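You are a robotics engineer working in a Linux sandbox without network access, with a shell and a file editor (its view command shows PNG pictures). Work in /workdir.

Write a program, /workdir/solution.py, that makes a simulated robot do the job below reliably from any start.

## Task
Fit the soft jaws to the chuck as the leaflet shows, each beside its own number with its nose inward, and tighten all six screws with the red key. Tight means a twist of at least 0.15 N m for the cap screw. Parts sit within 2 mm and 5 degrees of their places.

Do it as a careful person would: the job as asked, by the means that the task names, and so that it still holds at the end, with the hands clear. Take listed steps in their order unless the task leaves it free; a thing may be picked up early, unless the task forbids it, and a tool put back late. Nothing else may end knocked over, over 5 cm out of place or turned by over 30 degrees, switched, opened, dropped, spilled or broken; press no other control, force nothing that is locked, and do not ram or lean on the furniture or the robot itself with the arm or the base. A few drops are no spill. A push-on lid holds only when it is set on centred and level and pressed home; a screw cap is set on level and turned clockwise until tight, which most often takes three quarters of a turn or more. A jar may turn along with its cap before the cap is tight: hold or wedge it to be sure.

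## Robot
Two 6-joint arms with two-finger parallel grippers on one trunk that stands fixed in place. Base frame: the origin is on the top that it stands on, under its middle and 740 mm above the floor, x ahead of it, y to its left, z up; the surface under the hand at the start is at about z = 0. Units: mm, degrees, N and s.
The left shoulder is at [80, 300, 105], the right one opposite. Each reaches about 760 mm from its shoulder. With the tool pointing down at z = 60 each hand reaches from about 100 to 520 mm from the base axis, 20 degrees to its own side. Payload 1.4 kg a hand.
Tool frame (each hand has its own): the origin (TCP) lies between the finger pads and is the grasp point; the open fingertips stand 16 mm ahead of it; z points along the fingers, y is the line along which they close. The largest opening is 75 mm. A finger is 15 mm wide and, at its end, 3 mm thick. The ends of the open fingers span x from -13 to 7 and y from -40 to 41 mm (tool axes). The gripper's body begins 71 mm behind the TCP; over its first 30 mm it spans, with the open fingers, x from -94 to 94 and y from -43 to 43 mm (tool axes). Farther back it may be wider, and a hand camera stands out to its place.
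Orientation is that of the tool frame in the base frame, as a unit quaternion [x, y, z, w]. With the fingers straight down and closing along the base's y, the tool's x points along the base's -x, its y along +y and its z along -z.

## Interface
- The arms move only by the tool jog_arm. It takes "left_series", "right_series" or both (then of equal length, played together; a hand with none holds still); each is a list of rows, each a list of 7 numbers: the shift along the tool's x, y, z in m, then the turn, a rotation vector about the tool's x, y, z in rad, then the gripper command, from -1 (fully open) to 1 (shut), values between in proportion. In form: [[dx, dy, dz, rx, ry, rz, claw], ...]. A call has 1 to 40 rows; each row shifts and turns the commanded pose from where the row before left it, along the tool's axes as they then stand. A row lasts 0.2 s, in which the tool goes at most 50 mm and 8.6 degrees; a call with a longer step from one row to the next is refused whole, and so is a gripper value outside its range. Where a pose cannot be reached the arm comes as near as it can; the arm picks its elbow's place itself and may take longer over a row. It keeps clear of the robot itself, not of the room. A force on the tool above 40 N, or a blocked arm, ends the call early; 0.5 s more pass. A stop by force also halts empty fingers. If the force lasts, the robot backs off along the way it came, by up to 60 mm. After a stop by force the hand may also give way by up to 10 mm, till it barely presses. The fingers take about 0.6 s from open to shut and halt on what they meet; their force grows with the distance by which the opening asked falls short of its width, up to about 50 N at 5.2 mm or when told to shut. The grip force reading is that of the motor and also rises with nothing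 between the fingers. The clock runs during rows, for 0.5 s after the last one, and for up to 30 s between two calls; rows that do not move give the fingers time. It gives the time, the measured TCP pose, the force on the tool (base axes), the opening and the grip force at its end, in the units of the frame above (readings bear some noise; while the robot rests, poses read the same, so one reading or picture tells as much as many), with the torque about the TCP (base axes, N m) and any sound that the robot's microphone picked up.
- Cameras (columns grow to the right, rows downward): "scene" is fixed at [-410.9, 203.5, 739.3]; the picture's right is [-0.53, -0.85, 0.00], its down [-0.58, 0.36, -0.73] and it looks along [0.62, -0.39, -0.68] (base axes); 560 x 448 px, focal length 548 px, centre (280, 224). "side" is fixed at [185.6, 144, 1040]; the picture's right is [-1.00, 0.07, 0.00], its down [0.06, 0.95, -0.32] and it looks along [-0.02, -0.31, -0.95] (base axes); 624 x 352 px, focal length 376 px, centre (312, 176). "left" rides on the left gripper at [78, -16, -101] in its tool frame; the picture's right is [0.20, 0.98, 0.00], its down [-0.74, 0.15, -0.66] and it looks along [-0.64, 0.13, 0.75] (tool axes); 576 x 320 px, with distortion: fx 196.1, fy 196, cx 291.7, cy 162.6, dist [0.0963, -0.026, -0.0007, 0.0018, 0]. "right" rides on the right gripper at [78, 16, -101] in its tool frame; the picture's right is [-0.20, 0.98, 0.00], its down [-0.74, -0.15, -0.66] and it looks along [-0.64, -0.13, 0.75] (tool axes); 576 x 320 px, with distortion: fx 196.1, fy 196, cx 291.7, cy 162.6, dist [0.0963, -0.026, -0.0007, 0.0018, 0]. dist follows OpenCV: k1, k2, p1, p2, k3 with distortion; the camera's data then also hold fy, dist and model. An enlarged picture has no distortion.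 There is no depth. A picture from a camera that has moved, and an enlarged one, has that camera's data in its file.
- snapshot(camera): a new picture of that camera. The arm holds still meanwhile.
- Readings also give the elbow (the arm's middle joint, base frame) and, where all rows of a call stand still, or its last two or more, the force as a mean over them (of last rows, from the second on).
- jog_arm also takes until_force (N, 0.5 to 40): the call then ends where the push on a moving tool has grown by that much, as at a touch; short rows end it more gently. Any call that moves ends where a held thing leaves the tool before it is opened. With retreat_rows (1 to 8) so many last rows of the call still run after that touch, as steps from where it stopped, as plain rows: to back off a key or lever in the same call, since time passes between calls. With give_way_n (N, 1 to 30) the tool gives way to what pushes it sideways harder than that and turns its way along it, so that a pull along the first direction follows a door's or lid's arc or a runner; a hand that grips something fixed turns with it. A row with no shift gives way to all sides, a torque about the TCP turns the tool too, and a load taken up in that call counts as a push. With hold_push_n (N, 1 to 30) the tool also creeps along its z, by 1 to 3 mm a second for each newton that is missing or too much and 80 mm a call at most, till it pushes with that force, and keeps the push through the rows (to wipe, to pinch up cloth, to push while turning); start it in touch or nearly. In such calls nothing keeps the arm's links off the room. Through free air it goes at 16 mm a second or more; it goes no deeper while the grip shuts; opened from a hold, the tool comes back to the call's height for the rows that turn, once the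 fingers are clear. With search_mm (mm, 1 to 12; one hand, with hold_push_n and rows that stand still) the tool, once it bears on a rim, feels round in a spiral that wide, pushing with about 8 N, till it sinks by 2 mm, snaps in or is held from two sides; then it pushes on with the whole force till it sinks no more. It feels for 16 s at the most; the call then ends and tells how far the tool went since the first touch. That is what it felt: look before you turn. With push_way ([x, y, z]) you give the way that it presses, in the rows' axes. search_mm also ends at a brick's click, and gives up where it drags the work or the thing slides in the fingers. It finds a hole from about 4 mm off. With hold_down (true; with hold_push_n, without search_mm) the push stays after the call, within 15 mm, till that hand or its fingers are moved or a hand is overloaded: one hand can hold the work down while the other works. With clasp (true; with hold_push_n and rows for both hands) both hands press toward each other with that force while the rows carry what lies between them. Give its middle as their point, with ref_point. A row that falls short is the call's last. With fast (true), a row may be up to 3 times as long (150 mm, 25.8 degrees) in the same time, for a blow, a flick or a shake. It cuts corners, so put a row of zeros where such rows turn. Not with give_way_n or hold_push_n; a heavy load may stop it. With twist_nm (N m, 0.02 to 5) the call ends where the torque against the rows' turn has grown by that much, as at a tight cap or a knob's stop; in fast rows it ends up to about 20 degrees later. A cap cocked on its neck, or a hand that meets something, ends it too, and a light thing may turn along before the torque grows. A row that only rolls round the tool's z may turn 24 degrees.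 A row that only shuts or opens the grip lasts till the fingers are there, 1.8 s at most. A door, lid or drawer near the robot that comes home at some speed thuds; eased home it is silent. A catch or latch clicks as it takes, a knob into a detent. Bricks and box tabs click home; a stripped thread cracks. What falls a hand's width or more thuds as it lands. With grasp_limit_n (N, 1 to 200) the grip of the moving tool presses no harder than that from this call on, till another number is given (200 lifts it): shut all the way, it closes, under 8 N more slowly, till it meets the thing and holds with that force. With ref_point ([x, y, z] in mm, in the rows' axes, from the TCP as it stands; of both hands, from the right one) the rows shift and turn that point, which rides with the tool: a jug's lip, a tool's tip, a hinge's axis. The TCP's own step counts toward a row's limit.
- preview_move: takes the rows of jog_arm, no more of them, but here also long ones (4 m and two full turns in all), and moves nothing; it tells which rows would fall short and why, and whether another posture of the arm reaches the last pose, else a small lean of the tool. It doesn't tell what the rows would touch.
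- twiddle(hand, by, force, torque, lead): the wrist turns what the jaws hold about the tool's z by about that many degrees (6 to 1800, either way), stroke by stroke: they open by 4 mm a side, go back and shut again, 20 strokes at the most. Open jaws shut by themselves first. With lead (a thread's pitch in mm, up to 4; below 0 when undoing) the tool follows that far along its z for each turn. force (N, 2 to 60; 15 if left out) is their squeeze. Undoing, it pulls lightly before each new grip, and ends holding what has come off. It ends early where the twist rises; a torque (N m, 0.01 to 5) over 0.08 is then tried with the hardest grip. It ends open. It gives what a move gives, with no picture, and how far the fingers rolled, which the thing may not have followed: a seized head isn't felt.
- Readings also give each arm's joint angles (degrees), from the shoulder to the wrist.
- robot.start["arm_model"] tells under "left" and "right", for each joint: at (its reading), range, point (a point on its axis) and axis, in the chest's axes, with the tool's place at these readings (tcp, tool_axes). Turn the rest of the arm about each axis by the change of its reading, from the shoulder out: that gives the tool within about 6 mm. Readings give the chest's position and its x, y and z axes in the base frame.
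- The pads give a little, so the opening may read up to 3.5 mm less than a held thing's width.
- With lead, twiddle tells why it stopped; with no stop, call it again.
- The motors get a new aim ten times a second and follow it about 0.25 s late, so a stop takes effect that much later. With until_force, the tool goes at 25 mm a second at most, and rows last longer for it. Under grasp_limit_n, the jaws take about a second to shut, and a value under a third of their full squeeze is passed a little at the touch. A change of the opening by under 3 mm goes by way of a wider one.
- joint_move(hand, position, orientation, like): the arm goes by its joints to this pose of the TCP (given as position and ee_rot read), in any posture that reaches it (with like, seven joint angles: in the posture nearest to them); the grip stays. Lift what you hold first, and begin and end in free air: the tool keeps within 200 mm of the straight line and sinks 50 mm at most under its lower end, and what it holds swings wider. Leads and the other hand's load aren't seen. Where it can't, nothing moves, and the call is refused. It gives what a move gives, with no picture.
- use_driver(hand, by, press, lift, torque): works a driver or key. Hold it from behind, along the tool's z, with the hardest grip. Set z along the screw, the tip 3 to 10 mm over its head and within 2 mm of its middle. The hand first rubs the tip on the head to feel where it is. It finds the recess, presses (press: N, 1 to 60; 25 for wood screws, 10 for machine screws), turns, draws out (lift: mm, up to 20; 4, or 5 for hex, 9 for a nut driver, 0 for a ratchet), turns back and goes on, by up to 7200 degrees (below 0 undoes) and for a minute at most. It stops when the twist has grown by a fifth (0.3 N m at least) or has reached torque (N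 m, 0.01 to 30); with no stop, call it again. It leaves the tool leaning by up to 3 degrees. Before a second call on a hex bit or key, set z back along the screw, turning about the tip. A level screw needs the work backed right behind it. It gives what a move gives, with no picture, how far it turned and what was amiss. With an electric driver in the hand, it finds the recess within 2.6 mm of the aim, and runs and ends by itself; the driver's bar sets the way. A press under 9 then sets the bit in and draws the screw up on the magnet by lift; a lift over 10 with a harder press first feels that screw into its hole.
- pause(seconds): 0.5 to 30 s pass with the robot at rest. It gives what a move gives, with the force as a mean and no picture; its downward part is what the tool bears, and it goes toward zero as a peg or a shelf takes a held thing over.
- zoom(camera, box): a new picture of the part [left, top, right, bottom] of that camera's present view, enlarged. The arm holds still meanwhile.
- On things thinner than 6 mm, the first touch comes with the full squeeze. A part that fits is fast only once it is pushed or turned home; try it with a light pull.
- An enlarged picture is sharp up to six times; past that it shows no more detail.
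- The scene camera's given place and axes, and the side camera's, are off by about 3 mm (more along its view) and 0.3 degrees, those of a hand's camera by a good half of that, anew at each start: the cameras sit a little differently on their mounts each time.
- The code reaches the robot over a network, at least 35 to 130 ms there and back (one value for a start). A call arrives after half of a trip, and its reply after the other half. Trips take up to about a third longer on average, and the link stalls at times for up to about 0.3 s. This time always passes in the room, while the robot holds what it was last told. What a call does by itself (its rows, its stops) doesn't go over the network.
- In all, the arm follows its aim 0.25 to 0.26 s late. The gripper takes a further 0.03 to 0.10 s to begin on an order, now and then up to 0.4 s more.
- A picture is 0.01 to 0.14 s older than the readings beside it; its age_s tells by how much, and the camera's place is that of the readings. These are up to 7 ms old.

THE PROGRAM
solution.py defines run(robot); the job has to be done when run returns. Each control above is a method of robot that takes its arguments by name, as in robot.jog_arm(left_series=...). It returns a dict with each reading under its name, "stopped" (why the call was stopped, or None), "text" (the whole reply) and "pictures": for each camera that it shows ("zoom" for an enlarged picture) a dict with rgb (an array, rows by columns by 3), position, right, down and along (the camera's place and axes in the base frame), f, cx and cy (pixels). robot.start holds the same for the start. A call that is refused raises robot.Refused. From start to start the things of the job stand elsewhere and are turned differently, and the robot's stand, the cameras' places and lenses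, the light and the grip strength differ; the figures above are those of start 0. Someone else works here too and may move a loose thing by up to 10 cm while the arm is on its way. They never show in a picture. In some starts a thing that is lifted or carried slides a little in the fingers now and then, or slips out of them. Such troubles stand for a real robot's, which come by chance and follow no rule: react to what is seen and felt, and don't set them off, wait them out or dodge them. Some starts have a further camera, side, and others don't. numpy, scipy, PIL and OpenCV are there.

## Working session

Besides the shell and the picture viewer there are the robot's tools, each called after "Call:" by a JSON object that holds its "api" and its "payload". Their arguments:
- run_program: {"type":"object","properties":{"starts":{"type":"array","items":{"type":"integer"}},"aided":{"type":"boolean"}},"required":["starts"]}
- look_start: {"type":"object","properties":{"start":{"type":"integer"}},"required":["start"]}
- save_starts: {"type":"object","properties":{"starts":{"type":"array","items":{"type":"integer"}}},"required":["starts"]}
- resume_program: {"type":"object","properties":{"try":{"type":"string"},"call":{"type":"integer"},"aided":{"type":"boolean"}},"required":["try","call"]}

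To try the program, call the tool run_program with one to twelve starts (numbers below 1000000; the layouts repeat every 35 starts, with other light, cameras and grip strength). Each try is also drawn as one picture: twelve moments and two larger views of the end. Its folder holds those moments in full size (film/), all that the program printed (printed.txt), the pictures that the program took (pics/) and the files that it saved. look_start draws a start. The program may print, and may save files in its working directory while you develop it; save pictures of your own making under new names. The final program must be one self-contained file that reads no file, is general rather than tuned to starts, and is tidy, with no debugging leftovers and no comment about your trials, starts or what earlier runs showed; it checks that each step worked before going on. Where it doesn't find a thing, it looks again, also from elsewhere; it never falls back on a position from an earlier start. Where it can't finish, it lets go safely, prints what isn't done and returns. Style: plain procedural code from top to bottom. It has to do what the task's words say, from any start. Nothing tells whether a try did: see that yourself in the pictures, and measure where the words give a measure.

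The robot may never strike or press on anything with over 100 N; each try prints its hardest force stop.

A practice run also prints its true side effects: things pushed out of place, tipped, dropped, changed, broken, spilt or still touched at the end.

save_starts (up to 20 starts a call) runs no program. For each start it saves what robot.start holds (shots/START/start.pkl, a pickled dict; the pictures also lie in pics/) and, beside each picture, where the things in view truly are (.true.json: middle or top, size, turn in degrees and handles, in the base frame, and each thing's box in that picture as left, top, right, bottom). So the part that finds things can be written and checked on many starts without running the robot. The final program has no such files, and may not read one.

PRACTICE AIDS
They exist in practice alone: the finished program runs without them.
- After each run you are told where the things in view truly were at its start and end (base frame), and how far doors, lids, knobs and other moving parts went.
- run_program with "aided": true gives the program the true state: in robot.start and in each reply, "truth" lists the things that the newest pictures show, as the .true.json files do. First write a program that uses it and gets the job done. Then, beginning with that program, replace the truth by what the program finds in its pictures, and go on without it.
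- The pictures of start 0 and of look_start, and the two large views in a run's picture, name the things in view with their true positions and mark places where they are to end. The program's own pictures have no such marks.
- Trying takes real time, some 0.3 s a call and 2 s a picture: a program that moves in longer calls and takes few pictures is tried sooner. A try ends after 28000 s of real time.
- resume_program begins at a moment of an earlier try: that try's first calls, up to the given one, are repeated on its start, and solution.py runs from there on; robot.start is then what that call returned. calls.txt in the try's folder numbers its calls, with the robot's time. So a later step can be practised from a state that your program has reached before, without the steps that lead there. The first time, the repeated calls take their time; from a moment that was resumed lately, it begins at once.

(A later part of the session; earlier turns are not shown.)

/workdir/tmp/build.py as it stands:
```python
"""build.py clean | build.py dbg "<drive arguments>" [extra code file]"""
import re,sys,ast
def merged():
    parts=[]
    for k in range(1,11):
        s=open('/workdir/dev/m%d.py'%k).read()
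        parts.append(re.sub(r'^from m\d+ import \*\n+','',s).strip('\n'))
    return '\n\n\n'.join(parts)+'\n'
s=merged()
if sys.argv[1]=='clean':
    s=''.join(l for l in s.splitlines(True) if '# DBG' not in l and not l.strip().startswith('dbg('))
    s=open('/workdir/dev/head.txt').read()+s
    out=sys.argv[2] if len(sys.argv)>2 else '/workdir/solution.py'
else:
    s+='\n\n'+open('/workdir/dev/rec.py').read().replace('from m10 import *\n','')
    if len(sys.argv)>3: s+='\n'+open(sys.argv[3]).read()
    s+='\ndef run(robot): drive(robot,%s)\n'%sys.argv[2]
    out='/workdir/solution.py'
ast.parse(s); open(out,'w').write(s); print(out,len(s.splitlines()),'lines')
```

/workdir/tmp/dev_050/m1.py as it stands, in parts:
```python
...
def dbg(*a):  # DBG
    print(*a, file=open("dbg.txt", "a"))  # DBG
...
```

View /workdir/tmp/a.jpg

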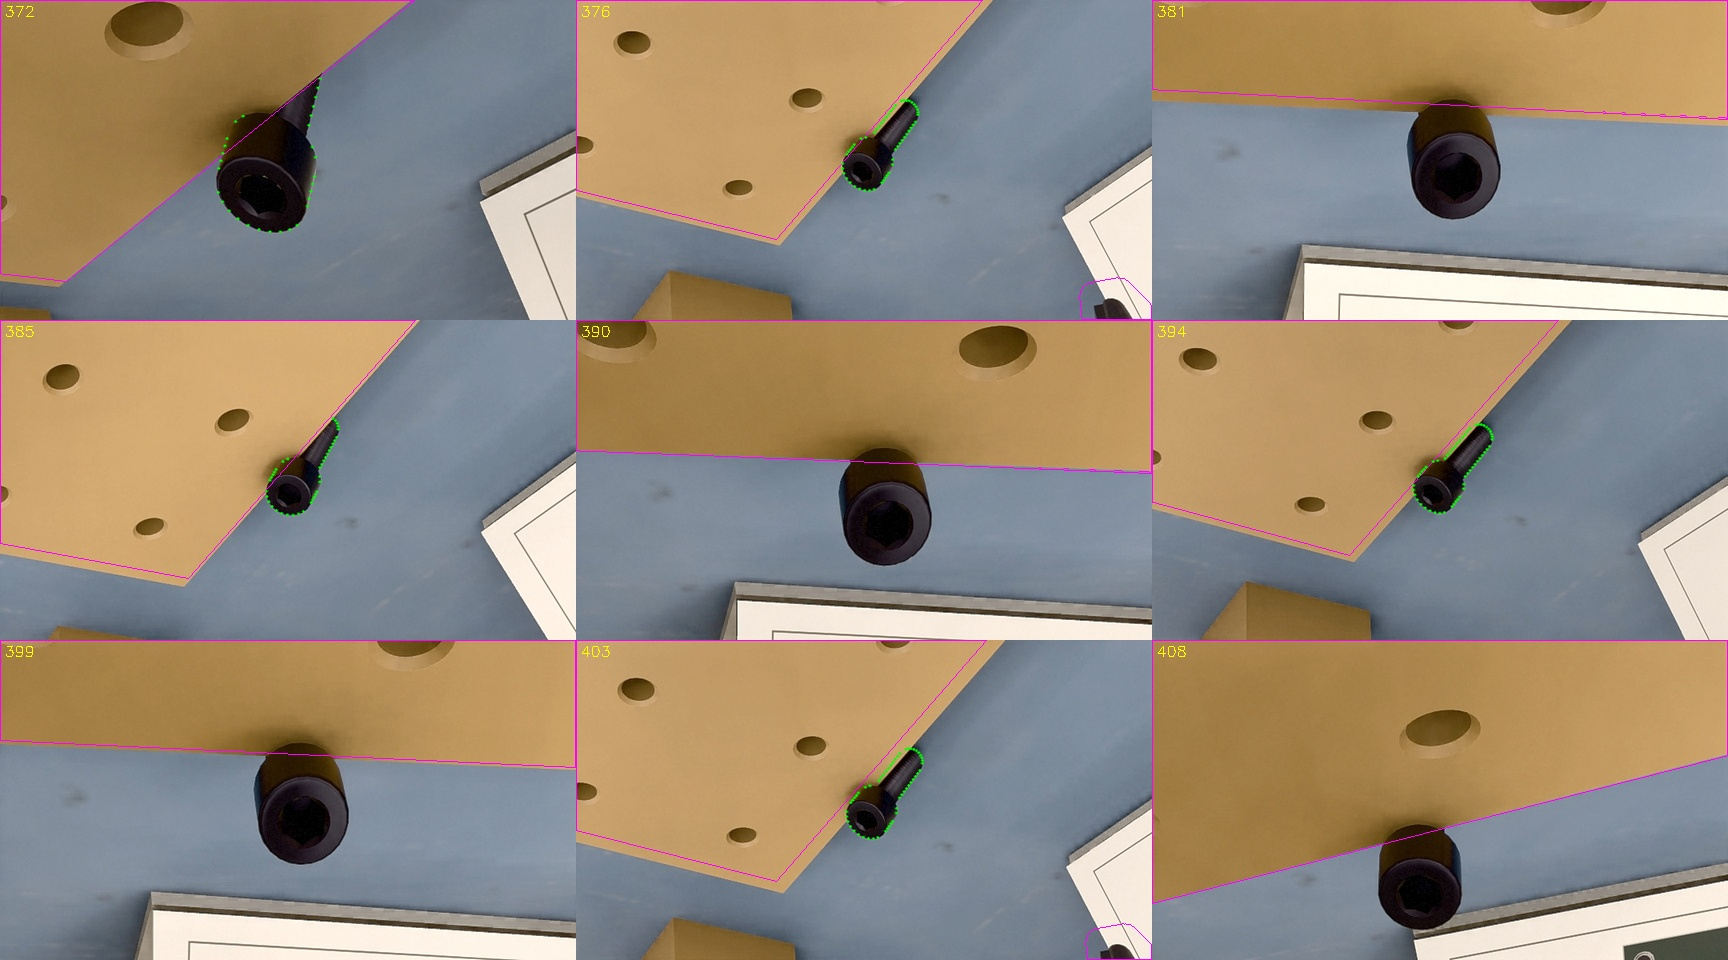

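```bash
cd /workdir/tmp; python build.py dbg "resume='042_start106/s16',steps=2"
```

```text
/workdir/solution.py 2194 lines
```

Call:
{"api": "resume_program", "payload": {"try": "042_start106", "call": 423}}

```text
start 106: the program ran to its end; ended at 1140 s after 292 calls; force stops 0; side effects: ch key is still touched; picture: runs/052_start106/film.png
truly, at the start (base frame, mm): soft jaw middle [199.0, -69.0, 15.0], turned 177.0 degrees; soft jaw middle [184.0, 120.0, 15.0], turned 107.0 degrees; soft jaw middle [295.0, 20.0, 15.0], turned 133.0 degrees; cap screw middle [439.0, -322.0, 16.0], turned -16.0 degrees; cap screw middle [370.0, -396.0, 18.0], turned -167.0 degrees; cap screw middle [433.0, -461.0, 18.0], turned 34.0 degrees; cap screw middle [426.0, -242.0, 18.0], turned -93.0 degrees; cap screw middle [520.0, -286.0, 24.0], turned 45.0 degrees; cap screw middle [646.0, -213.0, 18.0], turned -124.0 degrees; chuck leaflet middle [512.0, 200.0, 133.0], turned -40.0 degrees; t-handle hex key middle [651.0, -368.0, 65.0], turned -45.0 degrees; g clamp middle [233.0, 488.0, 13.0], turned -60.0 degrees
truly, at the end (base frame, mm): soft jaw middle [383.0, -112.0, 77.0], turned 45.0 degrees; soft jaw middle [305.0, -133.0, 77.0], turned 165.0 degrees; soft jaw middle [362.0, -190.0, 77.0], turned -75.0 degrees; cap screw middle [284.0, -127.0, 81.0], turned -110.0 degrees; cap screw middle [368.0, -211.0, 81.0], turned -150.0 degrees; cap screw middle [380.0, -115.0, 76.0], turned 97.0 degrees; cap screw middle [361.0, -186.0, 81.0], turned -21.0 degrees; cap screw middle [398.0, -97.0, 76.0], turned 76.0 degrees; cap screw middle [309.0, -134.0, 81.0], turned -143.0 degrees; t-handle hex key middle [397.0, -97.0, 166.0],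 turned 71.0 degrees; g clamp middle [233.0, 488.0, 13.0], turned -60.0 degrees; chuck leaflet middle [512.0, 200.0, 133.0], turned -40.0 degrees; duct tape middle [-85.0, 820.0, 24.0], turned -45.0 degrees
Not done: 0 jaws aren't fitted, 0 screws aren't in and 4 aren't tight.
```

```bash
cd /workdir; grep -v "^      key\|^      jaw\|^      crept" runs/052_start106/dbg.txt | cut -c1-150 | head -110
```

```text
key hover 0.0 55.0 0.9739130434782609 112 [ 5.96  0.75 -2.08 -0.35  0.41 -0.84] [1.25 0.17 0.25 0.11 0.24 0.13]
grasp key 17.3 52.9
in hand 0.73 73 [ 0.59  0.05 -1.37 -0.24  1.78  0.43] gap 17.3
swivel 2.0 35.0 32.82616479819954
plan strokes 120 8.173133191949901
   entry 0 60 [-0.46 -2.06 -5.76] -60
   reseated 20 [2.26 0.47 0.8 ] 34.8
   stroke 79 [-0.79  0.32 -0.73] 0 0.04 False
   entry 0 0 [ 0.94 -0.23 -4.74] 0
   stroke 200 [ 0.48 -1.1  -0.32] 0 0.03 False
   entry 0 0 [ 1.23 -0.4  -5.24] 0
   stroke 320 [ 0.61 -1.33 -0.01] 0 0.03 False
   entry 0 0 [ 1.5  -0.57 -5.01] 0
   stroke 440 [ 0.7  -0.87  0.05] 0 0.07 False
   entry 0 0 [ 1.61 -0.8  -5.38] 0
   stroke 560 [ 0.63 -1.19 -0.11] 0 0.0 False
   entry 0 0 [ 0.79 -0.55 -5.45] 0
   stroke 680 [ 0.67 -1.17  0.16] 0 0.04 False
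   entry 0 0 [ 1.36 -0.63 -4.97] 0
   stroke 800 [ 0.71 -0.77  0.16] 0 0.05 False
   entry 0 0 [ 0.69  0.28 -4.96] 0
   stroke 920 [ 1.   -0.27 -0.11] 0 0.03 False
   entry 0 0 [ 0.98 -0.28 -5.54] 0
   stroke 1040 [ 0.38 -0.65 -0.26] 0 0.05 False
   entry 0 0 [ 1.34 -0.62 -5.34] 0
   stroke 1160 [ 0.6  -0.71  0.14] 0 -0.01 False
   entry 0 0 [ 0.75 -0.53 -5.43] 0
   stroke 1281 [ 0.34 -0.15  0.01] 0 0.02 False
   entry 0 0 [ 1.71 -0.31 -5.48] 0
   stroke 1401 [ 0.64 -0.8   0.5 ] 0 0.03 False
   entry 0 0 [ 1.47 -0.5  -5.52] 0
STOP stopped in row 8 (right hand): the torque grew by the amount asked; the commanded pose is now the measured one 17.1 [27.9  -1.51 97.34 49.88 -5.9
   stroke 1452 [1.1  0.72 0.02] 69 -0.03 True
   wring 3 0.21
   wring 6 0.33
   wring 9 0.34
   wring 12 0.37
== step 17 call 556 at 294 s cpu 5 sim 874
plan strokes 120 6.8521424624990575
in hand 0.99 90 [ 0.7  -0.25 -6.12 -0.04  0.45 -0.03] gap 17.1
   entry 0 60 [ 0.51 -1.48 -1.41] -60
   entry 1 60 [ 0.17 -0.96 -4.85] -60
   reseated 24 [-0.01  0.53  1.33] 36.1
   stroke 80 [-0.76  0.94 -0.42] 0 0.04 False
   entry 0 0 [ 0.31 -0.36 -5.19] 0
   stroke 200 [0.18 0.43 0.28] 0 0.05 False
   entry 0 0 [ 0.67 -0.39 -4.33] 0
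   stroke 320 [ 0.17 -0.24 -0.35] 0 0.08 False
in hand 1.0 90 [-0.37 -0.36 -5.66 -0.17  0.76 -0.15] gap 17.3
   entry 0 0 [ 0.37 -0.22 -5.01] 0
in hand 0.98 89 [ 2.78  0.62  0.81 -0.47  0.31  0.17] gap 17.1
   reseated 16 [0.39 0.47 0.07] 35.3
   stroke 441 [ 0.86 -2.08 -0.73] 0 0.07 False
   entry 0 0 [ 0.99 -0.73 -5.07] 0
   stroke 560 [ 0.22 -0.55  0.02] 0 0.06 False
   entry 0 0 [ 1.14 -0.17 -4.79] 0
   stroke 681 [ 1.05 -2.1   0.06] 0 0.03 False
   entry 0 0 [ 0.59 -0.41 -4.63] 0
   stroke 800 [ 1.03 -1.7  -0.06] 0 0.06 False
in hand 1.0 92 [-0.9   0.11 -6.09  0.08  0.62 -0.44] gap 17.1
   entry 0 0 [ 0.15 -0.3  -4.32] 0
   reseated 16 [0.06 0.46 1.3 ] 34.7
   stroke 921 [ 0.72 -2.86 -3.17] 0 0.05 False
in hand 1.0 92 [-1.24  0.06 -6.11  0.03  0.85 -0.27] gap 17.3
   entry 0 0 [ 0.68 -0.27 -5.18] 0
   reseated 12 [-0.25  0.44 -0.63] 35.7
   stroke 1041 [ 0.54 -2.07 -0.3 ] 0 0.08 False
   entry 0 0 [ 0.83 -0.33 -5.29] 0
   stroke 1161 [ 0.69 -1.09  0.14] 0 0.04 False
   entry 0 0 [ 0.81 -0.21 -4.41] 0
   stroke 1281 [ 0.17 -0.43  0.08] 0 0.05 False
   entry 0 0 [ 0.86 -0.43 -5.05] 0
   stroke 1401 [ 0.12 -0.49  0.4 ] 0 0.05 False
   entry 0 0 [ 0.92 -0.54 -4.72] 0
STOP stopped in row 4 (right hand): the torque grew by the amount asked; the commanded pose is now the measured one 17.3 [ 22.85  12.31  80.35  64.66 
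   stroke 1415 [ 0.06  1.41 -0.24] 106 -0.04 True
   wring 3 0.09
   wring 6 0.32
   wring 9 0.45
== step 18 call 715 at 645 s cpu 15 sim 1140
```

```bash
cd /workdir/tmp; python build.py dbg ""; python -m pyflakes /workdir/solution.py 2>/dev/null | head; python build.py clean /workdir/tmp/clean.py
```

```text
/workdir/solution.py 2194 lines
/workdir/tmp/clean.py 2089 lines
```

Call:
{"api": "run_program", "payload": {"starts": [38,70,91,81,54,57,64,48,68,55,44,50]}}

```text
start 38: the program ran to its end; ended at 2236 s after 1278 calls; force stops 0; side effects: none; picture: runs/053_start38/film.png
truly, at the start (base frame, mm): soft jaw middle [183.0, -104.0, 15.0], turned -35.0 degrees; soft jaw middle [273.0, 101.0, 15.0], turned 91.0 degrees; soft jaw middle [293.0, -44.0, 15.0], turned -41.0 degrees; cap screw middle [314.0, -362.0, 18.0], turned 80.0 degrees; cap screw middle [484.0, -494.0, 18.0], turned 58.0 degrees; cap screw middle [535.0, -515.0, 18.0], turned -153.0 degrees; cap screw middle [544.0, -267.0, 18.0], turned 25.0 degrees; cap screw middle [620.0, -341.0, 16.0], turned -44.0 degrees; cap screw middle [648.0, -475.0, 18.0], turned -108.0 degrees; g clamp middle [304.0, 417.0, 13.0], turned -60.0 degrees; chuck leaflet middle [646.0, -69.0, 133.0], turned -52.0 degrees
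truly, at the end (base frame, mm): soft jaw middle [453.0, -183.0, 77.0], turned 45.0 degrees; soft jaw middle [376.0, -204.0, 77.0], turned 165.0 degrees; soft jaw middle [433.0, -261.0, 77.0], turned -75.0 degrees; cap screw middle [469.0, -168.0, 76.0], turned 80.0 degrees; cap screw middle [438.0, -281.0, 76.0], turned 7.0 degrees; cap screw middle [450.0, -186.0, 76.0], turned -75.0 degrees; cap screw middle [432.0, -256.0, 76.0], turned -82.0 degrees; cap screw middle [355.0, -198.0, 76.0], turned 166.0 degrees; cap screw middle [380.0, -205.0, 76.0], turned -137.0 degrees; duct tape middle [-14.0, 750.0, 24.0], turned -45.0 degrees; g clamp middle [304.0, 417.0, 13.0], turned -60.0 degrees
Trying again: the screw is out of reach
Trying again: the screw is out of reach
Trying again: the screw is out of reach
Trying again: the screw is out of reach
Trying again: the screw is out of reach
Trying again: the screw is out of reach
Trying again: the screw is out of reach
Trying again: the screw is out of reach
Trying again: the screw is out of reach
Trying again: the screw is out of reach
Trying again: the key sticks in its holder
Done: three jaws are fitted, six screws are tight and the key is back in its holder.

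start 70: the program ran to its end; ended at 346 s after 281 calls; force stops 0; side effects: none; picture: runs/053_start70/film.png
truly, at the start (base frame, mm): soft jaw middle [39.0, -126.0, 15.0], turned -144.0 degrees; soft jaw middle [42.0, 139.0, 15.0], turned -179.0 degrees; soft jaw middle [192.0, 49.0, 15.0], turned -83.0 degrees; cap screw middle [251.0, -306.0, 18.0], turned 11.0 degrees; cap screw middle [414.0, -322.0, 24.0], turned 45.0 degrees; cap screw middle [418.0, -374.0, 18.0], turned 105.0 degrees; cap screw middle [435.0, -181.0, 18.0], turned -167.0 degrees; cap screw middle [497.0, -248.0, 18.0], turned 69.0 degrees; cap screw middle [548.0, -228.0, 18.0], turned 71.0 degrees; t-handle hex key middle [580.0, -368.0, 65.0], turned -45.0 degrees; chuck leaflet middle [458.0, 91.0, 133.0], turned -54.0 degrees; g clamp middle [163.0, 488.0, 13.0], turned -60.0 degrees
truly, at the end (base frame, mm): soft jaw middle [312.0, -112.0, 77.0], turned 45.0 degrees; soft jaw middle [234.0, -133.0, 77.0], turned 165.0 degrees; soft jaw middle [291.0, -190.0, 77.0], turned -75.0 degrees; cap screw middle [251.0, -306.0, 18.0], turned 11.0 degrees; cap screw middle [418.0, -374.0, 18.0], turned 105.0 degrees; cap screw middle [435.0, -181.0, 18.0], turned -167.0 degrees; cap screw middle [548.0, -228.0, 18.0], turned 71.0 degrees; t-handle hex key middle [580.0, -368.0, 65.0], turned -45.0 degrees; g clamp middle [163.0, 488.0, 13.0], turned -60.0 degrees; chuck leaflet middle [458.0, 91.0, 133.0], turned -54.0 degrees; wooden mallet middle [877.0, -212.0, 30.0], turned -39.0 degrees
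Trying again: the right arm is blocked
Trying again: the right arm is blocked
Trying again: the right arm is blocked
Trying again: the right arm is blocked
Trying again: the right arm is blocked
Trying again: the right arm is blocked
Trying again: the right arm is blocked
Trying again: the right arm is blocked
Trying again: the right arm is blocked
Trying again: the right arm is blocked
Trying again: the right arm is blocked
Trying again: the right arm is blocked
Trying again: the right arm is blocked
Trying again: the right arm is blocked
Trying again: the right arm is blocked
Trying again: the right arm is blocked
Trying again: the right arm is blocked
Not done: 0 jaws aren't fitted, 4 screws aren't in and 6 aren't tight.

start 91: the program ran to its end; ended at 1538 s after 1089 calls; force stops 0; side effects: none; picture: runs/053_start91/film.png
truly, at the start (base frame, mm): soft jaw middle [308.0, -128.0, 15.0], turned 21.0 degrees; soft jaw middle [348.0, -23.0, 15.0], turned 174.0 degrees; soft jaw middle [251.0, -187.0, 15.0], turned 7.0 degrees; cap screw middle [215.0, -525.0, 24.0], turned 0.0 degrees; cap screw middle [182.0, -602.0, 16.0], turned 159.0 degrees; cap screw middle [60.0, -677.0, 18.0], turned 160.0 degrees; cap screw middle [332.0, -490.0, 18.0], turned -13.0 degrees; cap screw middle [330.0, -566.0, 18.0], turned -104.0 degrees; cap screw middle [374.0, -613.0, 18.0], turned 139.0 degrees; t-handle hex key middle [300.0, -720.0, 65.0], turned -90.0 degrees; g clamp middle [610.0, 180.0, 13.0], turned -105.0 degrees; chuck leaflet middle [532.0, -371.0, 133.0], turned -81.0 degrees; duct tape middle [620.0, 640.0, 24.0], turned -90.0 degrees
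truly, at the end (base frame, mm): soft jaw middle [292.0, -350.0, 77.0], turned 0.0 degrees; soft jaw middle [233.0, -135.0, 15.0], turned -6.0 degrees; soft jaw middle [222.0, -390.0, 77.0], turned -121.0 degrees; cap screw middle [215.0, -525.0, 24.0], turned 0.0 degrees; cap screw middle [182.0, -602.0, 16.0], turned 159.0 degrees; cap screw middle [60.0, -677.0, 18.0], turned 160.0 degrees; cap screw middle [332.0, -490.0, 18.0], turned -13.0 degrees; cap screw middle [330.0, -566.0, 18.0], turned -104.0 degrees; cap screw middle [374.0, -613.0, 18.0], turned 139.0 degrees; t-handle hex key middle [300.0, -720.0, 65.0], turned -90.0 degrees
Trying again: the jaw slipped from the fingers
Trying again: the jaw slipped from the fingers
Trying again: a jaw isn't found
Trying again: a jaw isn't found
Trying again: a jaw isn't found
Trying again: a jaw isn't found
Trying again: a jaw isn't found
Trying again: a jaw isn't found
Trying again: a jaw isn't found
Trying again: a jaw isn't found
Trying again: a jaw isn't found
Trying again: a jaw isn't found
Trying again: a jaw isn't found
Trying again: a jaw isn't found
Not done: 1 jaws aren't fitted, 6 screws aren't in and 6 aren't tight.

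start 81: the program ran to its end; ended at 1067 s after 1019 calls; force stops 0; side effects: none; picture: runs/053_start81/film.png
truly, at the start (base frame, mm): soft jaw middle [92.0, 101.0, 15.0], turned 137.0 degrees; soft jaw middle [-73.0, 142.0, 15.0], turned -127.0 degrees; soft jaw middle [106.0, -39.0, 15.0], turned 31.0 degrees; cap screw middle [238.0, -201.0, 24.0], turned 102.0 degrees; cap screw middle [267.0, -266.0, 18.0], turned 113.0 degrees; cap screw middle [333.0, -386.0, 18.0], turned 1.0 degrees; cap screw middle [382.0, -219.0, 24.0], turned 45.0 degrees; cap screw middle [414.0, -251.0, 24.0], turned 45.0 degrees; cap screw middle [445.0, -283.0, 24.0], turned 45.0 degrees; t-handle hex key middle [544.0, -332.0, 65.0], turned -45.0 degrees; chuck leaflet middle [431.0, 55.0, 133.0], turned -41.0 degrees; g clamp middle [127.0, 523.0, 13.0], turned -60.0 degrees
truly, at the end (base frame, mm): soft jaw middle [277.0, -77.0, 77.0], turned 45.0 degrees; soft jaw middle [199.0, -97.0, 77.0], turned 165.0 degrees; soft jaw middle [256.0, -155.0, 77.0], turned -75.0 degrees; cap screw middle [238.0, -201.0, 24.0], turned 102.0 degrees; cap screw middle [262.0, -175.0, 81.0], turned 146.0 degrees; cap screw middle [178.0, -92.0, 81.0], turned 65.0 degrees; cap screw middle [203.0, -99.0, 81.0], turned 39.0 degrees; cap screw middle [274.0, -80.0, 81.0], turned 59.0 degrees; g clamp middle [127.0, 523.0, 13.0], turned -60.0 degrees
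Trying again: the screw isn't where it was seen
Trying again: a screw isn't found
Trying again: the screw isn't where it was seen
Trying again: the screw is out of reach
Trying again: the screw is out of reach
Trying again: the screw isn't where it was seen
Trying again: the screw isn't where it was seen
Trying again: the screw isn't where it was seen
Trying again: the screw isn't where it was seen
Trying again: the screw isn't where it was seen
Trying again: the screw isn't where it was seen
Trying again: a screw isn't found
Not done: 0 jaws aren't fitted, 1 screws aren't in and 6 aren't tight.

start 54: the program ran to its end; ended at 1285 s after 1048 calls; force stops 0; side effects: none; picture: runs/053_start54/film.png
truly, at the start (base frame, mm): soft jaw middle [141.0, -20.0, 15.0], turned -37.0 degrees; soft jaw middle [0.0, 105.0, 15.0], turned -10.0 degrees; soft jaw middle [251.0, 111.0, 15.0], turned 5.0 degrees; cap screw middle [395.0, -202.0, 18.0], turned -69.0 degrees; cap screw middle [449.0, -286.0, 24.0], turned 45.0 degrees; cap screw middle [481.0, -318.0, 24.0], turned 45.0 degrees; cap screw middle [410.0, -99.0, 24.0], turned -149.0 degrees; cap screw middle [542.0, -217.0, 18.0], turned -151.0 degrees; cap screw middle [516.0, -283.0, 24.0], turned 45.0 degrees; t-handle hex key middle [615.0, -332.0, 65.0], turned -45.0 degrees; chuck leaflet middle [524.0, -9.0, 133.0], turned -47.0 degrees; g clamp middle [198.0, 523.0, 13.0], turned -60.0 degrees
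truly, at the end (base frame, mm): soft jaw middle [348.0, -77.0, 77.0], turned 45.0 degrees; soft jaw middle [270.0, -97.0, 77.0], turned 165.0 degrees; soft jaw middle [295.0, 88.0, 13.0], turned -90.0 degrees; cap screw middle [395.0, -202.0, 18.0], turned -69.0 degrees; cap screw middle [449.0, -286.0, 24.0], turned 45.0 degrees; cap screw middle [481.0, -318.0, 24.0], turned 45.0 degrees; cap screw middle [410.0, -99.0, 24.0], turned -149.0 degrees; cap screw middle [542.0, -217.0, 18.0], turned -151.0 degrees; cap screw middle [516.0, -283.0, 24.0], turned 45.0 degrees; g clamp middle [198.0, 523.0, 13.0], turned -60.0 degrees
Trying again: the jaw slipped from the fingers
Trying again: a jaw isn't found
Trying again: a jaw isn't found
Trying again: a jaw isn't found
Trying again: a jaw isn't found
Trying again: a jaw isn't found
Trying again: the jaw isn't where it was seen
Trying again: a jaw isn't found
Trying again: the jaw isn't where it was seen
Trying again: the jaw isn't where it was seen
Trying again: a jaw isn't found
Trying again: a jaw isn't found
Not done: 1 jaws aren't fitted, 6 screws aren't in and 6 aren't tight.

start 57: the program ran to its end; ended at 1310 s after 1194 calls; force stops 0; side effects: none; picture: runs/053_start57/film.png
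truly, at the start (base frame, mm): soft jaw middle [190.0, -60.0, 15.0], turned 119.0 degrees; soft jaw middle [362.0, 121.0, 15.0], turned -169.0 degrees; soft jaw middle [263.0, -172.0, 15.0], turned 56.0 degrees; cap screw middle [364.0, -420.0, 18.0], turned 66.0 degrees; cap screw middle [479.0, -408.0, 18.0], turned -32.0 degrees; cap screw middle [423.0, -421.0, 18.0], turned 179.0 degrees; cap screw middle [511.0, -236.0, 24.0], turned -112.0 degrees; cap screw middle [590.0, -357.0, 24.0], turned 45.0 degrees; cap screw middle [608.0, -275.0, 18.0], turned -130.0 degrees; g clamp middle [304.0, 417.0, 13.0], turned -60.0 degrees; t-handle hex key middle [721.0, -438.0, 65.0], turned -45.0 degrees; chuck leaflet middle [628.0, 6.0, 133.0], turned -36.0 degrees
truly, at the end (base frame, mm): soft jaw middle [460.0, -175.0, 80.0], turned 42.0 degrees; soft jaw middle [428.0, -216.0, 66.0], turned -13.0 degrees; soft jaw middle [433.0, -264.0, 80.0], turned -76.0 degrees; cap screw middle [364.0, -420.0, 18.0], turned 66.0 degrees; cap screw middle [479.0, -408.0, 18.0], turned -32.0 degrees; cap screw middle [423.0, -421.0, 18.0], turned 179.0 degrees; cap screw middle [511.0, -236.0, 24.0], turned -112.0 degrees; cap screw middle [590.0, -357.0, 24.0], turned 45.0 degrees; cap screw middle [608.0, -275.0, 18.0], turned -130.0 degrees; duct tape middle [-14.0, 750.0, 24.0], turned -45.0 degrees; g clamp middle [304.0, 417.0, 13.0], turned -60.0 degrees; electric motor middle [-182.0, 882.0, 56.0], turned -65.0 degrees
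Trying again: the jaw isn't seen on its seat
Trying again: a jaw doesn't sit
Trying again: the jaw isn't where it was seen
Trying again: a jaw isn't found
Trying again: a jaw isn't found
Trying again: a jaw isn't found
Trying again: a jaw isn't found
Trying again: a jaw isn't found
Trying again: a jaw isn't found
Trying again: a jaw isn't found
Trying again: a jaw isn't found
Trying again: a jaw isn't found
Not done: 2 jaws aren't fitted, 6 screws aren't in and 6 aren't tight.

start 64: the program ran to its end; ended at 2108 s after 1188 calls; force stops 0; side effects: none; picture: runs/053_start64/film.png
truly, at the start (base frame, mm): soft jaw middle [159.0, -128.0, 15.0], turned 65.0 degrees; soft jaw middle [140.0, -42.0, 15.0], turned -169.0 degrees; soft jaw middle [238.0, -40.0, 15.0], turned -142.0 degrees; cap screw middle [430.0, -393.0, 18.0], turned 57.0 degrees; cap screw middle [435.0, -443.0, 18.0], turned -49.0 degrees; cap screw middle [360.0, -500.0, 18.0], turned -155.0 degrees; cap screw middle [584.0, -197.0, 18.0], turned -106.0 degrees; cap screw middle [621.0, -341.0, 18.0], turned 125.0 degrees; cap screw middle [601.0, -286.0, 18.0], turned -71.0 degrees; g clamp middle [304.0, 417.0, 13.0], turned -60.0 degrees; chuck leaflet middle [598.0, 55.0, 133.0], turned -61.0 degrees; t-handle hex key middle [721.0, -438.0, 65.0], turned -45.0 degrees
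truly, at the end (base frame, mm): soft jaw middle [454.0, -183.0, 77.0], turned 45.0 degrees; soft jaw middle [376.0, -203.0, 77.0], turned 165.0 degrees; soft jaw middle [433.0, -260.0, 77.0], turned -75.0 degrees; cap screw middle [469.0, -168.0, 76.0], turned 74.0 degrees; cap screw middle [432.0, -256.0, 76.0], turned -110.0 degrees; cap screw middle [450.0, -186.0, 76.0], turned -72.0 degrees; cap screw middle [438.0, -281.0, 76.0], turned -143.0 degrees; cap screw middle [355.0, -198.0, 76.0], turned 58.0 degrees; cap screw middle [380.0, -205.0, 76.0], turned -122.0 degrees; duct tape middle [-14.0, 750.0, 24.0], turned -45.0 degrees; g clamp middle [304.0, 417.0, 13.0], turned -60.0 degrees
Trying again: the key can't be brought there
Trying again: the key doesn't stand in its holder
Not done: the key isn't back in its holder.

start 48: the program ran to its end; ended at 1824 s after 988 calls; force stops 0; side effects: none; picture: runs/053_start48/film.png
truly, at the start (base frame, mm): soft jaw middle [134.0, -144.0, 15.0], turned 92.0 degrees; soft jaw middle [57.0, 103.0, 15.0], turned -45.0 degrees; soft jaw middle [193.0, -55.0, 15.0], turned 132.0 degrees; cap screw middle [380.0, -334.0, 18.0], turned 55.0 degrees; cap screw middle [484.0, -322.0, 24.0], turned 45.0 degrees; cap screw middle [374.0, -432.0, 18.0], turned -35.0 degrees; cap screw middle [509.0, -218.0, 18.0], turned 173.0 degrees; cap screw middle [520.0, -286.0, 24.0], turned 45.0 degrees; cap screw middle [607.0, -300.0, 18.0], turned -110.0 degrees; g clamp middle [233.0, 488.0, 13.0], turned -60.0 degrees; t-handle hex key middle [651.0, -368.0, 65.0], turned -45.0 degrees; chuck leaflet middle [603.0, 11.0, 133.0], turned -39.0 degrees
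truly, at the end (base frame, mm): soft jaw middle [383.0, -112.0, 77.0], turned 45.0 degrees; soft jaw middle [305.0, -133.0, 77.0], turned 165.0 degrees; soft jaw middle [362.0, -190.0, 77.0], turned -75.0 degrees; g clamp middle [233.0, 488.0, 13.0], turned -60.0 degrees; duct tape middle [-85.0, 820.0, 24.0], turned -45.0 degrees
Done: three jaws are fitted, six screws are tight and the key is back in its holder.

start 68: the program ran to its end; ended at 1860 s after 1025 calls; force stops 0; side effects: none; picture: runs/053_start68/film.png
truly, at the start (base frame, mm): soft jaw middle [209.0, 142.0, 15.0], turned -112.0 degrees; soft jaw middle [84.0, 92.0, 15.0], turned -105.0 degrees; soft jaw middle [254.0, 61.0, 15.0], turned 87.0 degrees; cap screw middle [339.0, -268.0, 18.0], turned -123.0 degrees; cap screw middle [414.0, -322.0, 24.0], turned 45.0 degrees; cap screw middle [426.0, -436.0, 18.0], turned -120.0 degrees; cap screw middle [448.0, -202.0, 18.0], turned -117.0 degrees; cap screw middle [500.0, -249.0, 18.0], turned -139.0 degrees; cap screw middle [550.0, -161.0, 18.0], turned -10.0 degrees; t-handle hex key middle [580.0, -368.0, 65.0], turned -45.0 degrees; g clamp middle [163.0, 488.0, 13.0], turned -60.0 degrees; chuck leaflet middle [507.0, 83.0, 133.0], turned -46.0 degrees
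truly, at the end (base frame, mm): soft jaw middle [312.0, -112.0, 77.0], turned 45.0 degrees; soft jaw middle [234.0, -133.0, 77.0], turned 165.0 degrees; soft jaw middle [291.0, -190.0, 77.0], turned -75.0 degrees; cap screw middle [327.0, -97.0, 76.0], turned -108.0 degrees; cap screw middle [290.0, -186.0, 76.0], turned 98.0 degrees; cap screw middle [239.0, -134.0, 76.0], turned -123.0 degrees; cap screw middle [309.0, -115.0, 76.0], turned -101.0 degrees; cap screw middle [297.0, -211.0, 76.0], turned -132.0 degrees; cap screw middle [214.0, -127.0, 76.0], turned -7.0 degrees; g clamp middle [163.0, 488.0, 13.0], turned -60.0 degrees
Done: three jaws are fitted, six screws are tight and the key is back in its holder.

start 55: the program ran to its end; ended at 1805 s after 1021 calls; force stops 0; side effects: none; picture: runs/053_start55/film.png
truly, at the start (base frame, mm): soft jaw middle [171.0, 4.0, 15.0], turned -68.0 degrees; soft jaw middle [247.0, 158.0, 15.0], turned 177.0 degrees; soft jaw middle [283.0, 5.0, 15.0], turned 131.0 degrees; cap screw middle [488.0, -255.0, 18.0], turned 125.0 degrees; cap screw middle [347.0, -413.0, 18.0], turned 109.0 degrees; cap screw middle [467.0, -412.0, 18.0], turned -103.0 degrees; cap screw middle [571.0, -291.0, 18.0], turned 76.0 degrees; g clamp middle [269.0, 453.0, 13.0], turned -60.0 degrees; t-handle hex key middle [686.0, -403.0, 65.0], turned -45.0 degrees; chuck leaflet middle [572.0, -31.0, 133.0], turned -43.0 degrees
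truly, at the end (base frame, mm): soft jaw middle [418.0, -147.0, 77.0], turned 45.0 degrees; soft jaw middle [340.0, -168.0, 77.0], turned 165.0 degrees; soft jaw middle [397.0, -225.0, 77.0], turned -75.0 degrees; duct tape middle [-49.0, 785.0, 24.0], turned -45.0 degrees; g clamp middle [269.0, 453.0, 13.0], turned -60.0 degrees
Done: three jaws are fitted, six screws are tight and the key is back in its holder.

start 44: the simulator could not run this start; take another

start 50: the program ran to its end; ended at 1933 s after 1063 calls; force stops 0; side effects: none; picture: runs/053_start50/film.png
truly, at the start (base frame, mm): soft jaw middle [102.0, 15.0, 15.0], turned 50.0 degrees; soft jaw middle [184.0, 144.0, 15.0], turned 17.0 degrees; soft jaw middle [308.0, 26.0, 15.0], turned -165.0 degrees; cap screw middle [435.0, -317.0, 18.0], turned 81.0 degrees; cap screw middle [382.0, -326.0, 18.0], turned 131.0 degrees; cap screw middle [583.0, -423.0, 18.0], turned -132.0 degrees; cap screw middle [488.0, -255.0, 24.0], turned 45.0 degrees; cap screw middle [536.0, -164.0, 18.0], turned -15.0 degrees; cap screw middle [552.0, -318.0, 24.0], turned 45.0 degrees; t-handle hex key middle [651.0, -368.0, 65.0], turned -45.0 degrees; g clamp middle [233.0, 488.0, 13.0], turned -60.0 degrees; chuck leaflet middle [605.0, 18.0, 133.0], turned -45.0 degrees
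truly, at the end (base frame, mm): soft jaw middle [383.0, -112.0, 77.0], turned 45.0 degrees; soft jaw middle [305.0, -133.0, 77.0], turned 165.0 degrees; soft jaw middle [366.0, -206.0, 77.0], turned 105.0 degrees; cap screw middle [361.0, -186.0, 76.0], turned -36.0 degrees; cap screw middle [380.0, -115.0, 76.0], turned 153.0 degrees; cap screw middle [309.0, -134.0, 76.0], turned -144.0 degrees; cap screw middle [398.0, -97.0, 76.0], turned 62.0 degrees; cap screw middle [284.0, -127.0, 76.0], turned -46.0 degrees; cap screw middle [368.0, -211.0, 76.0], turned -49.0 degrees; g clamp middle [233.0, 488.0, 13.0], turned -60.0 degrees; duct tape middle [-85.0, 820.0, 24.0], turned -45.0 degrees
Done: three jaws are fitted, six screws are tight and the key is back in its holder.
```

```bash
cd /workdir; for s in 38 48 50 55 64 68; do tail -1 runs/053_start$s/dbg.txt; done; grep -n "jaw?\|jaw hover\|in hand\|seated\|== step\|grasp\|merits" runs/053_start50/dbg.txt | head -40 | cut -c1-150
```

```text
== step 31 call 1277 at 2958 s cpu 142 sim 2230
== step 17 call 987 at 2225 s cpu 43 sim 1818
== step 18 call 1062 at 2539 s cpu 49 sim 1927
== step 18 call 1018 at 2227 s cpu 50 sim 1795
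== step 18 call 1187 at 2715 s cpu 69 sim 2101
== step 18 call 1024 at 2216 s cpu 47 sim 1855
14:jaw? 0 [96.29 30.24 22.  ] 0.9 0.94 118 [102.41  19.54  -2.29] -130
15:jaw? 1 [ 480.56 -238.27   22.  ] 0.5 0.24 24 [ 469.8  -250.83   -4.58] -131
16:jaw? 1 [ 560.04 -330.53   22.  ] 0.42 0.23 29 [ 534.6  -314.67    5.7 ] 128
17:jaw? 1 [ 501.47 -259.42   22.  ] 0.46 0.2 25 [ 494.5  -265.57   -0.76] 145
18:jaw? 2 [ 743.21 -359.54   22.  ] 0.43 0.17 22 [ 738.98 -359.16   -0.71] -90
19:jaw? 2 [ 769.97 -386.55   22.  ] 0.39 0.18 27 [ 754.8  -384.18    0.41] -41
20:jaw? 2 [ 469.4  -375.77   22.  ] 0.4 0.1 10 [ 450.46 -358.17    2.83] 121
37:jaw? 1 [ 475.94 -238.58   22.  ] 0.53 0.26 26 [ 465.44 -248.75    9.72] -156
38:jaw? 1 [ 498.22 -383.98   22.  ] 0.36 0.14 14 [ 490.08 -378.39   -6.37] -179
39:jaw? 1 [ 546.01 -336.23   22.  ] 0.33 0.17 17 [ 593.09 -350.15   -6.09] 175
40:jaw? 2 [268.56   6.44  22.  ] 0.56 0.71 89 [295.82  23.01  -3.69] -166
42:jaw? 1 [498.13 204.32  22.  ] 0.36 0.22 22 [482.19 186.16  -2.66] -142
43:jaw? 1 [ 124.26 -414.26   22.  ] 0.19 0.0 0 [ 125.58 -422.95    1.55] 48
45:jaw? 1 [ 561.28 -316.47   22.  ] 0.43 0.21 24 [ 546.62 -314.01    2.5 ] -26
46:jaw? 1 [ 479.66 -230.42   22.  ] 0.37 0.21 18 [ 478.23 -243.97   -2.34] 155
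47:jaw? 1 [ 543.83 -335.34   22.  ] 0.39 0.26 30 [ 545.37 -323.6    -1.15] -22
49:jaw? 1 [191.03 132.85  22.  ] 0.84 0.92 110 [187.61 146.02   4.71] -163
50:== step 0 call 86 at 118 s cpu 13 sim 99
51:jaw merits [0, 2, 1] [1.72 1.71 0.85] [2.   2.   1.84]
52:jaw hover 0.92 91 [-2.87 -6.17  3.74 -1.02 -0.32 -0.38]
53:grasp jaw 25.9 56.1
54:in hand 0.92 66 [-0.12 -0.81 -0.1  -0.79 -0.3  -0.27] gap 25.9
55:in hand 0.96 65 [-1.66  0.2  -0.75  0.54  4.35 -0.05] gap 25.8
59:seated 0.93 0.89 [ 0.84 -0.02 -0.19  0.31 -1.42  0.12]
60:== step 1 call 110 at 168 s cpu 14 sim 133
61:jaw merits [2, 1] [ 1.71 -9.  ] [2.   1.84]
62:jaw hover 0.79 75 [-0.83 -5.09  0.96 -0.2  -1.8  -0.26]
63:grasp jaw 25.8 55.6
64:in hand 0.78 54 [-0.49 -0.75  0.32  0.07 -0.26 -0.48] gap 25.8
65:in hand 0.75 51 [ 0.19  0.04  0.49  0.14  0.38 -0.2 ] gap 25.8
69:seated 0.85 0.86 [-0.73  0.04 -0.8   0.4   0.27  0.09]
70:== step 2 call 135 at 221 s cpu 14 sim 169
71:jaw merits [1] [-9.] [1.84]
73:jaw hover 0.95 94 [ 3.28  2.09  4.55 -1.11 -0.55 -0.62]
74:grasp jaw 25.9 55.9
75:in hand 0.97 71 [ 1.3  -0.77 -0.19 -1.02 -0.61 -0.08] gap 25.9
76:in hand 0.92 67 [-0.34  0.1  -0.22  0.17  0.02  0.02] gap 25.9
78:== step 3 call 150 at 253 s cpu 15 sim 196
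79:jaw merits [1] [1.75] [2.]
80:jaw hover 0.9 104 [-2.72  1.27  0.28  0.5   0.03  0.5 ]
```

```bash
cd /workdir; grep -n -B14 -m1 "TROUBLE" runs/053_start70/dbg.txt | cut -c1-260
```

```text
67-   rubbed [-2.27  0.52 -1.02  0.22  0.    0.22]
68-seated 0.93 0.94 [-0.19 -0.19 -1.04 -0.08 -0.85  0.11]
69-== step 3 call 137 at 217 s cpu 11 sim 172
70-pick 1.98 [ 528.85 -227.32   -0.38] [ 9.02 47.19 54.46 61.92  0.82 -1.17] angle 10 30.0
71-travel short [-0.21 -0.29 -0.66 -9.41 -0.33 -0.09]
72-SHORT ['right hand out of reach, approached as far as the arm can: row 2 (row 2: joint 4 at its end (1 is at the shoulder); short by 9.0 mm and 3.0 degrees)']
73-STOP out of reach 43.7 [  9.55  51.92  32.17  77.59  -8.4  -49.98]
74-travel short [-0.04 -1.24  2.76 -6.79 -0.22 -0.06]
75-SHORT ['right hand out of reach, approached as far as the arm can: row 2 (row 2: joint 4 at its end (1 is at the shoulder); short by 10.0 mm and 3.0 degrees)']
76-STOP out of reach 43.7 [  9.53  50.78  34.12  78.16  -8.48 -49.87]
77-travel short [-0.06 -2.38  4.71 -6.21 -0.29  0.05]
78-SHORT ['right hand out of reach, approached as far as the arm can: row 2 (row 2: joint 4 at its end (1 is at the shoulder); short by 6.0 mm and 2.0 degrees)']
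79-STOP out of reach 43.7 [  9.61  50.04  35.37  77.88  -8.39 -49.92]
80-travel short [ 0.02 -3.12  5.95 -6.49 -0.21 -0.  ]
81:TROUBLE the right arm is blocked
```

```bash
cd /workdir/tmp; cat tr.py; python tr.py 053_start70 130 146 | cut -c1-250; grep -A22 "^#139 " ../runs/053_start70/trace.txt | cut -c1-300
```

```text
import sys,re
s=open('/workdir/runs/%s/trace.txt'%sys.argv[1]).read(); a,b=int(sys.argv[2]),int(sys.argv[3]); hand=sys.argv[4] if len(sys.argv)>4 else 'right'
for blk in re.split(r'^#',s,flags=re.M)[1:]:
    n=int(blk.split()[0])
    if a<=n<=b and ' zoom ' not in blk[:20]:
        g=lambda k:(re.search(r'^%s_%s: (.*)'%(hand,k),blk,re.M) or [0,''])[1]
        print(blk.split('\n')[0].replace('jog_arm ','').replace(hand+'_series','n'),g('position'),g('joint angles'),g('ft_force'),g('finger_gap'),*[l[:90] for l in blk.split('\n')[1:] if re.search('stopped|short|reach',l)])
130 {'n': 7} [221.0, -109.1, 101.1] [59.6, -12.6, 0.0, 121.7, 66.3, 90.2, -107.7] [-0.1, 0.6, 0.1] 26.0
131 {'n': 7} [218.6, -107.9, 92.1] [60.0, -12.5, 0.0, 123.6, 64.3, 89.8, -107.7] [-0.2, 0.5, 2.7] 26.0
132 {'n': 12} [218.8, -107.6, 92.2] [60.0, -12.5, 0.0, 123.5, 64.3, 89.8, -107.9] [-0.1, -1.2, 2.5] 26.0
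133 {'n': 1} [219.5, -107.0, 93.9] [60.6, -12.4, 0.0, 123.2, 64.5, 90.7, -107.1] [0.6, 0.7, -0.8] 26.0
134 {'n': 2} [219.7, -106.8, 96.2] [60.5, -12.8, 0.0, 123.1, 64.5, 90.6, -106.9] [0.3, -0.5, -1.0] 41.9
135 {'n': 5} [218.1, -107.9, 127.9] [60.7, -13.1, 0.0, 116.0, 72.3, 90.6, -106.8] [1.0, -0.1, -0.8] 41.9
138 {'n': 2} [217.9, -107.6, 130.6] [60.7, -13.3, 0.0, 115.6, 72.6, 90.6, -106.8] [-0.1, -0.9, -0.2] 43.7
139 {'n': 19} [589.2, -221.3, 124.8] [9.4, 52.8, 0.0, 28.8, 74.9, 81.5, -50.0] [-4.1, -0.7, -2.4] 43.7
140 {'n': 3} [569.4, -223.4, 112.8] [9.6, 51.8, 0.0, 32.3, 77.4, 81.6, -49.9] [2.7, -0.1, -1.1] 43.7 right hand out of reach, approached as far as the arm can: row 2 (row 2: joint 4 at its en
141 {'n': 3} [561.5, -224.6, 112.4] [9.6, 50.7, 0.0, 34.4, 78.0, 81.6, -49.9] [0.7, -0.8, -0.5] 43.7 right hand out of reach, approached as far as the arm can: row 2 (row 2: joint 4 at its en
142 {'n': 3} [559.1, -224.6, 112.8] [9.6, 50.1, 0.0, 35.2, 78.0, 81.6, -49.9] [-4.1, -0.3, -2.7] 43.7 right hand out of reach, approached as far as the arm can: row 2 (row 2: joint 4 at its en
143 {'n': 2} [556.1, -225.4, 112.1] [9.6, 50.0, 0.0, 35.5, 78.5, 81.6, -49.9] [1.2, 0.4, -0.6] 43.7 right hand out of reach, approached as far as the arm can: row 1 (row 1: joint 4 at its en
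144 {'n': 2} [556.0, -225.4, 111.9] [9.6, 50.0, 0.0, 35.5, 78.6, 81.6, -49.9] [2.5, 0.4, -0.9] 43.7
145 {'n': 14} [539.8, -227.1, 112.5] [9.3, 49.5, 0.0, 35.9, 78.5, 88.8, -11.7] [-6.4, 0.7, -2.3] 43.7 right hand out of reach, approached as far as the arm can: row 7 (row 7: joint 4 at its en
146 {'n': 12} [528.5, -226.7, 117.9] [9.4, 47.7, 0.0, 37.9, 79.5, 90.2, -4.1] [0.7, 0.3, -0.1] 43.7 right hand out of reach, approached as far as the arm can: row 2 (row 2: joint 4 at its en
#139 jog_arm {'right_series': 19}
time: 178.6
left_position: [20.4, 525.4, 194.9]
left_ee_rot: [0.76, -0.639, -0.089, -0.075]
left_ft_force: [-0.8, -0.6, 0.2]
left_moment: [0.02, -0.01, 0.0]
left_finger_gap: 74.9
left_grip_force: 0.1
left_joint angles: [-100.0, -9.9, 0.0, 96.6, 79.8, 90.0, -0.1]
left_elbow: [64.1, 275.1, 364.9]
right_position: [589.2, -221.3, 124.8]
right_ee_rot: [-0.497, 0.841, -0.002, 0.215]
right_ft_force: [-4.1, -0.7, -2.4]
right_moment: [0.08, -0.39, -0.01]
right_finger_gap: 43.7
right_grip_force: 0.1
right_joint angles: [9.4, 52.8, 0.0, 28.8, 74.9, 81.5, -50.0]
right_elbow: [287.0, -262.0, 263.9]
right joints allow a turn about the tool's z of: [10.0, -60.0]
chest position: [-0.1, -0.1, 105.1]
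chest axes: [[1.0, 0.0, 0.0], [0.0, 1.0, 0.0], [0.0, 0.0, 1.0]]
#140 jog_arm {'right_series': 3}
time: 179.6
```

```bash
cd /workdir/runs; python - <<'E'
import re,glob,numpy as np
np.set_printoptions(precision=1,suppress=True,linewidth=200)
for r in ['042_start70']+sorted(glob.glob('053_*')):
    try: s=open(r+'/trace.txt').read()
    except: continue
    q=np.array([eval(m) for m in re.findall(r'^right_joint angles: (.*)',s,re.M)])
    b=re.search(r'^calibrated \d+ \[(.*?)\]',open(r+'/dbg.txt').read(),re.M)[1]
    k=np.argsort(-q[:,4])[:3]; print(r,'bias4',b.split()[3],'max',q[k,4],q[k[0]],'travel short',open(r+'/dbg.txt').read().count('travel short'))
E
grep "^cal \|travel short" 053_start70/dbg.txt | head -12 | cut -c1-140
```

```text
042_start70 bias4 4.46 max [86.9 86.8 86.7] [-15.6 -15.2   0.  100.3  86.9  90.    0. ] travel short 1
053_start38 bias4 -0.34 max [87.4 87.4 87.3] [ 12.7  33.8   0.   45.2  87.4  61.5 -57.9] travel short 0
053_start48 bias4 0.84 max [86.8 86.8 86.8] [ 60.  -15.3   0.  100.4  86.8  89.9   0.2] travel short 0
053_start50 bias4 1.68 max [86.8 86.7 86.7] [ 85.1 -15.1   0.  100.3  86.8  90.    0.3] travel short 0
053_start54 bias4 -0.65 max [86.8 86.7 86.7] [ 84.7 -15.3   0.  100.6  86.8  89.8  -0.2] travel short 2
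053_start55 bias4 2.52 max [87.  86.8 86.7] [ 34.6 -15.2   0.  100.4  87.   89.8   0.2] travel short 0
053_start57 bias4 -4.48 max [87.  87.  86.9] [ 84.8 -15.4   0.  100.8  87.   90.    0. ] travel short 0
053_start64 bias4 0.3 max [87.2 86.8 86.8] [ 15.   35.4   0.   43.5  87.2  66.4 -56.5] travel short 1
053_start68 bias4 2.16 max [86.7 86.7 86.6] [-15.  -15.3   0.  100.7  86.7  89.9   0.1] travel short 0
053_start70 bias4 4.85 max [90.5 89.9 89.8] [ 7.8 71.6  0.   4.  90.5 93.6 17.2] travel short 69
053_start81 bias4 -1.49 max [86.8 86.8 86.6] [ 85.  -15.2   0.  100.6  86.8  90.1   0.1] travel short 0
053_start91 bias4 2.96 max [86.7 86.7 86.6] [-45.5 -15.5   0.  101.1  86.7  89.9  -0.1] travel short 0
cal 0.97 179 [-1.15 -1.9  -0.31] [ 70.25 -14.43 113.47  63.69  21.25 -33.19]
cal 0.86 165 [-2.41  1.07 -0.9 ] [ 43.55  -3.35  96.45  80.59  -9.79 -88.09]
cal 0.94 186 [-2.9   0.61 -0.92] [ 11.54 -12.21 110.21  63.14 -28.3  -15.92]
cal 0.88 168 [-1.76  3.45  0.75] [16.82  9.3  88.97 82.91 -8.21 50.07]
cal 0.91 168 [-2.56 -0.09 -0.49] [ 21.91 -38.32 128.02  60.31  -0.73  86.13]
cal 0.84 190 [-3.16  0.37 -2.89] [ 14.99 -51.1  138.46  44.53 -29.33 -29.94]
cal 0.89 213 [-1.24  0.04  0.7 ] [  -0.89   -8.05  112.78   80.98  -48.66 -106.58]
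cal 0.84 196 [-0.93  0.21 -0.74] [ 61.77 -50.37 137.78  45.48  28.31  24.41]
cal 0.87 208 [ 0.56  1.07 -0.67] [ 77.97  -7.98 112.29  81.11  49.1  101.49]
travel short [-0.21 -0.29 -0.66 -9.41 -0.33 -0.09]
travel short [-0.04 -1.24  2.76 -6.79 -0.22 -0.06]
travel short [-0.06 -2.38  4.71 -6.21 -0.29  0.05]
```

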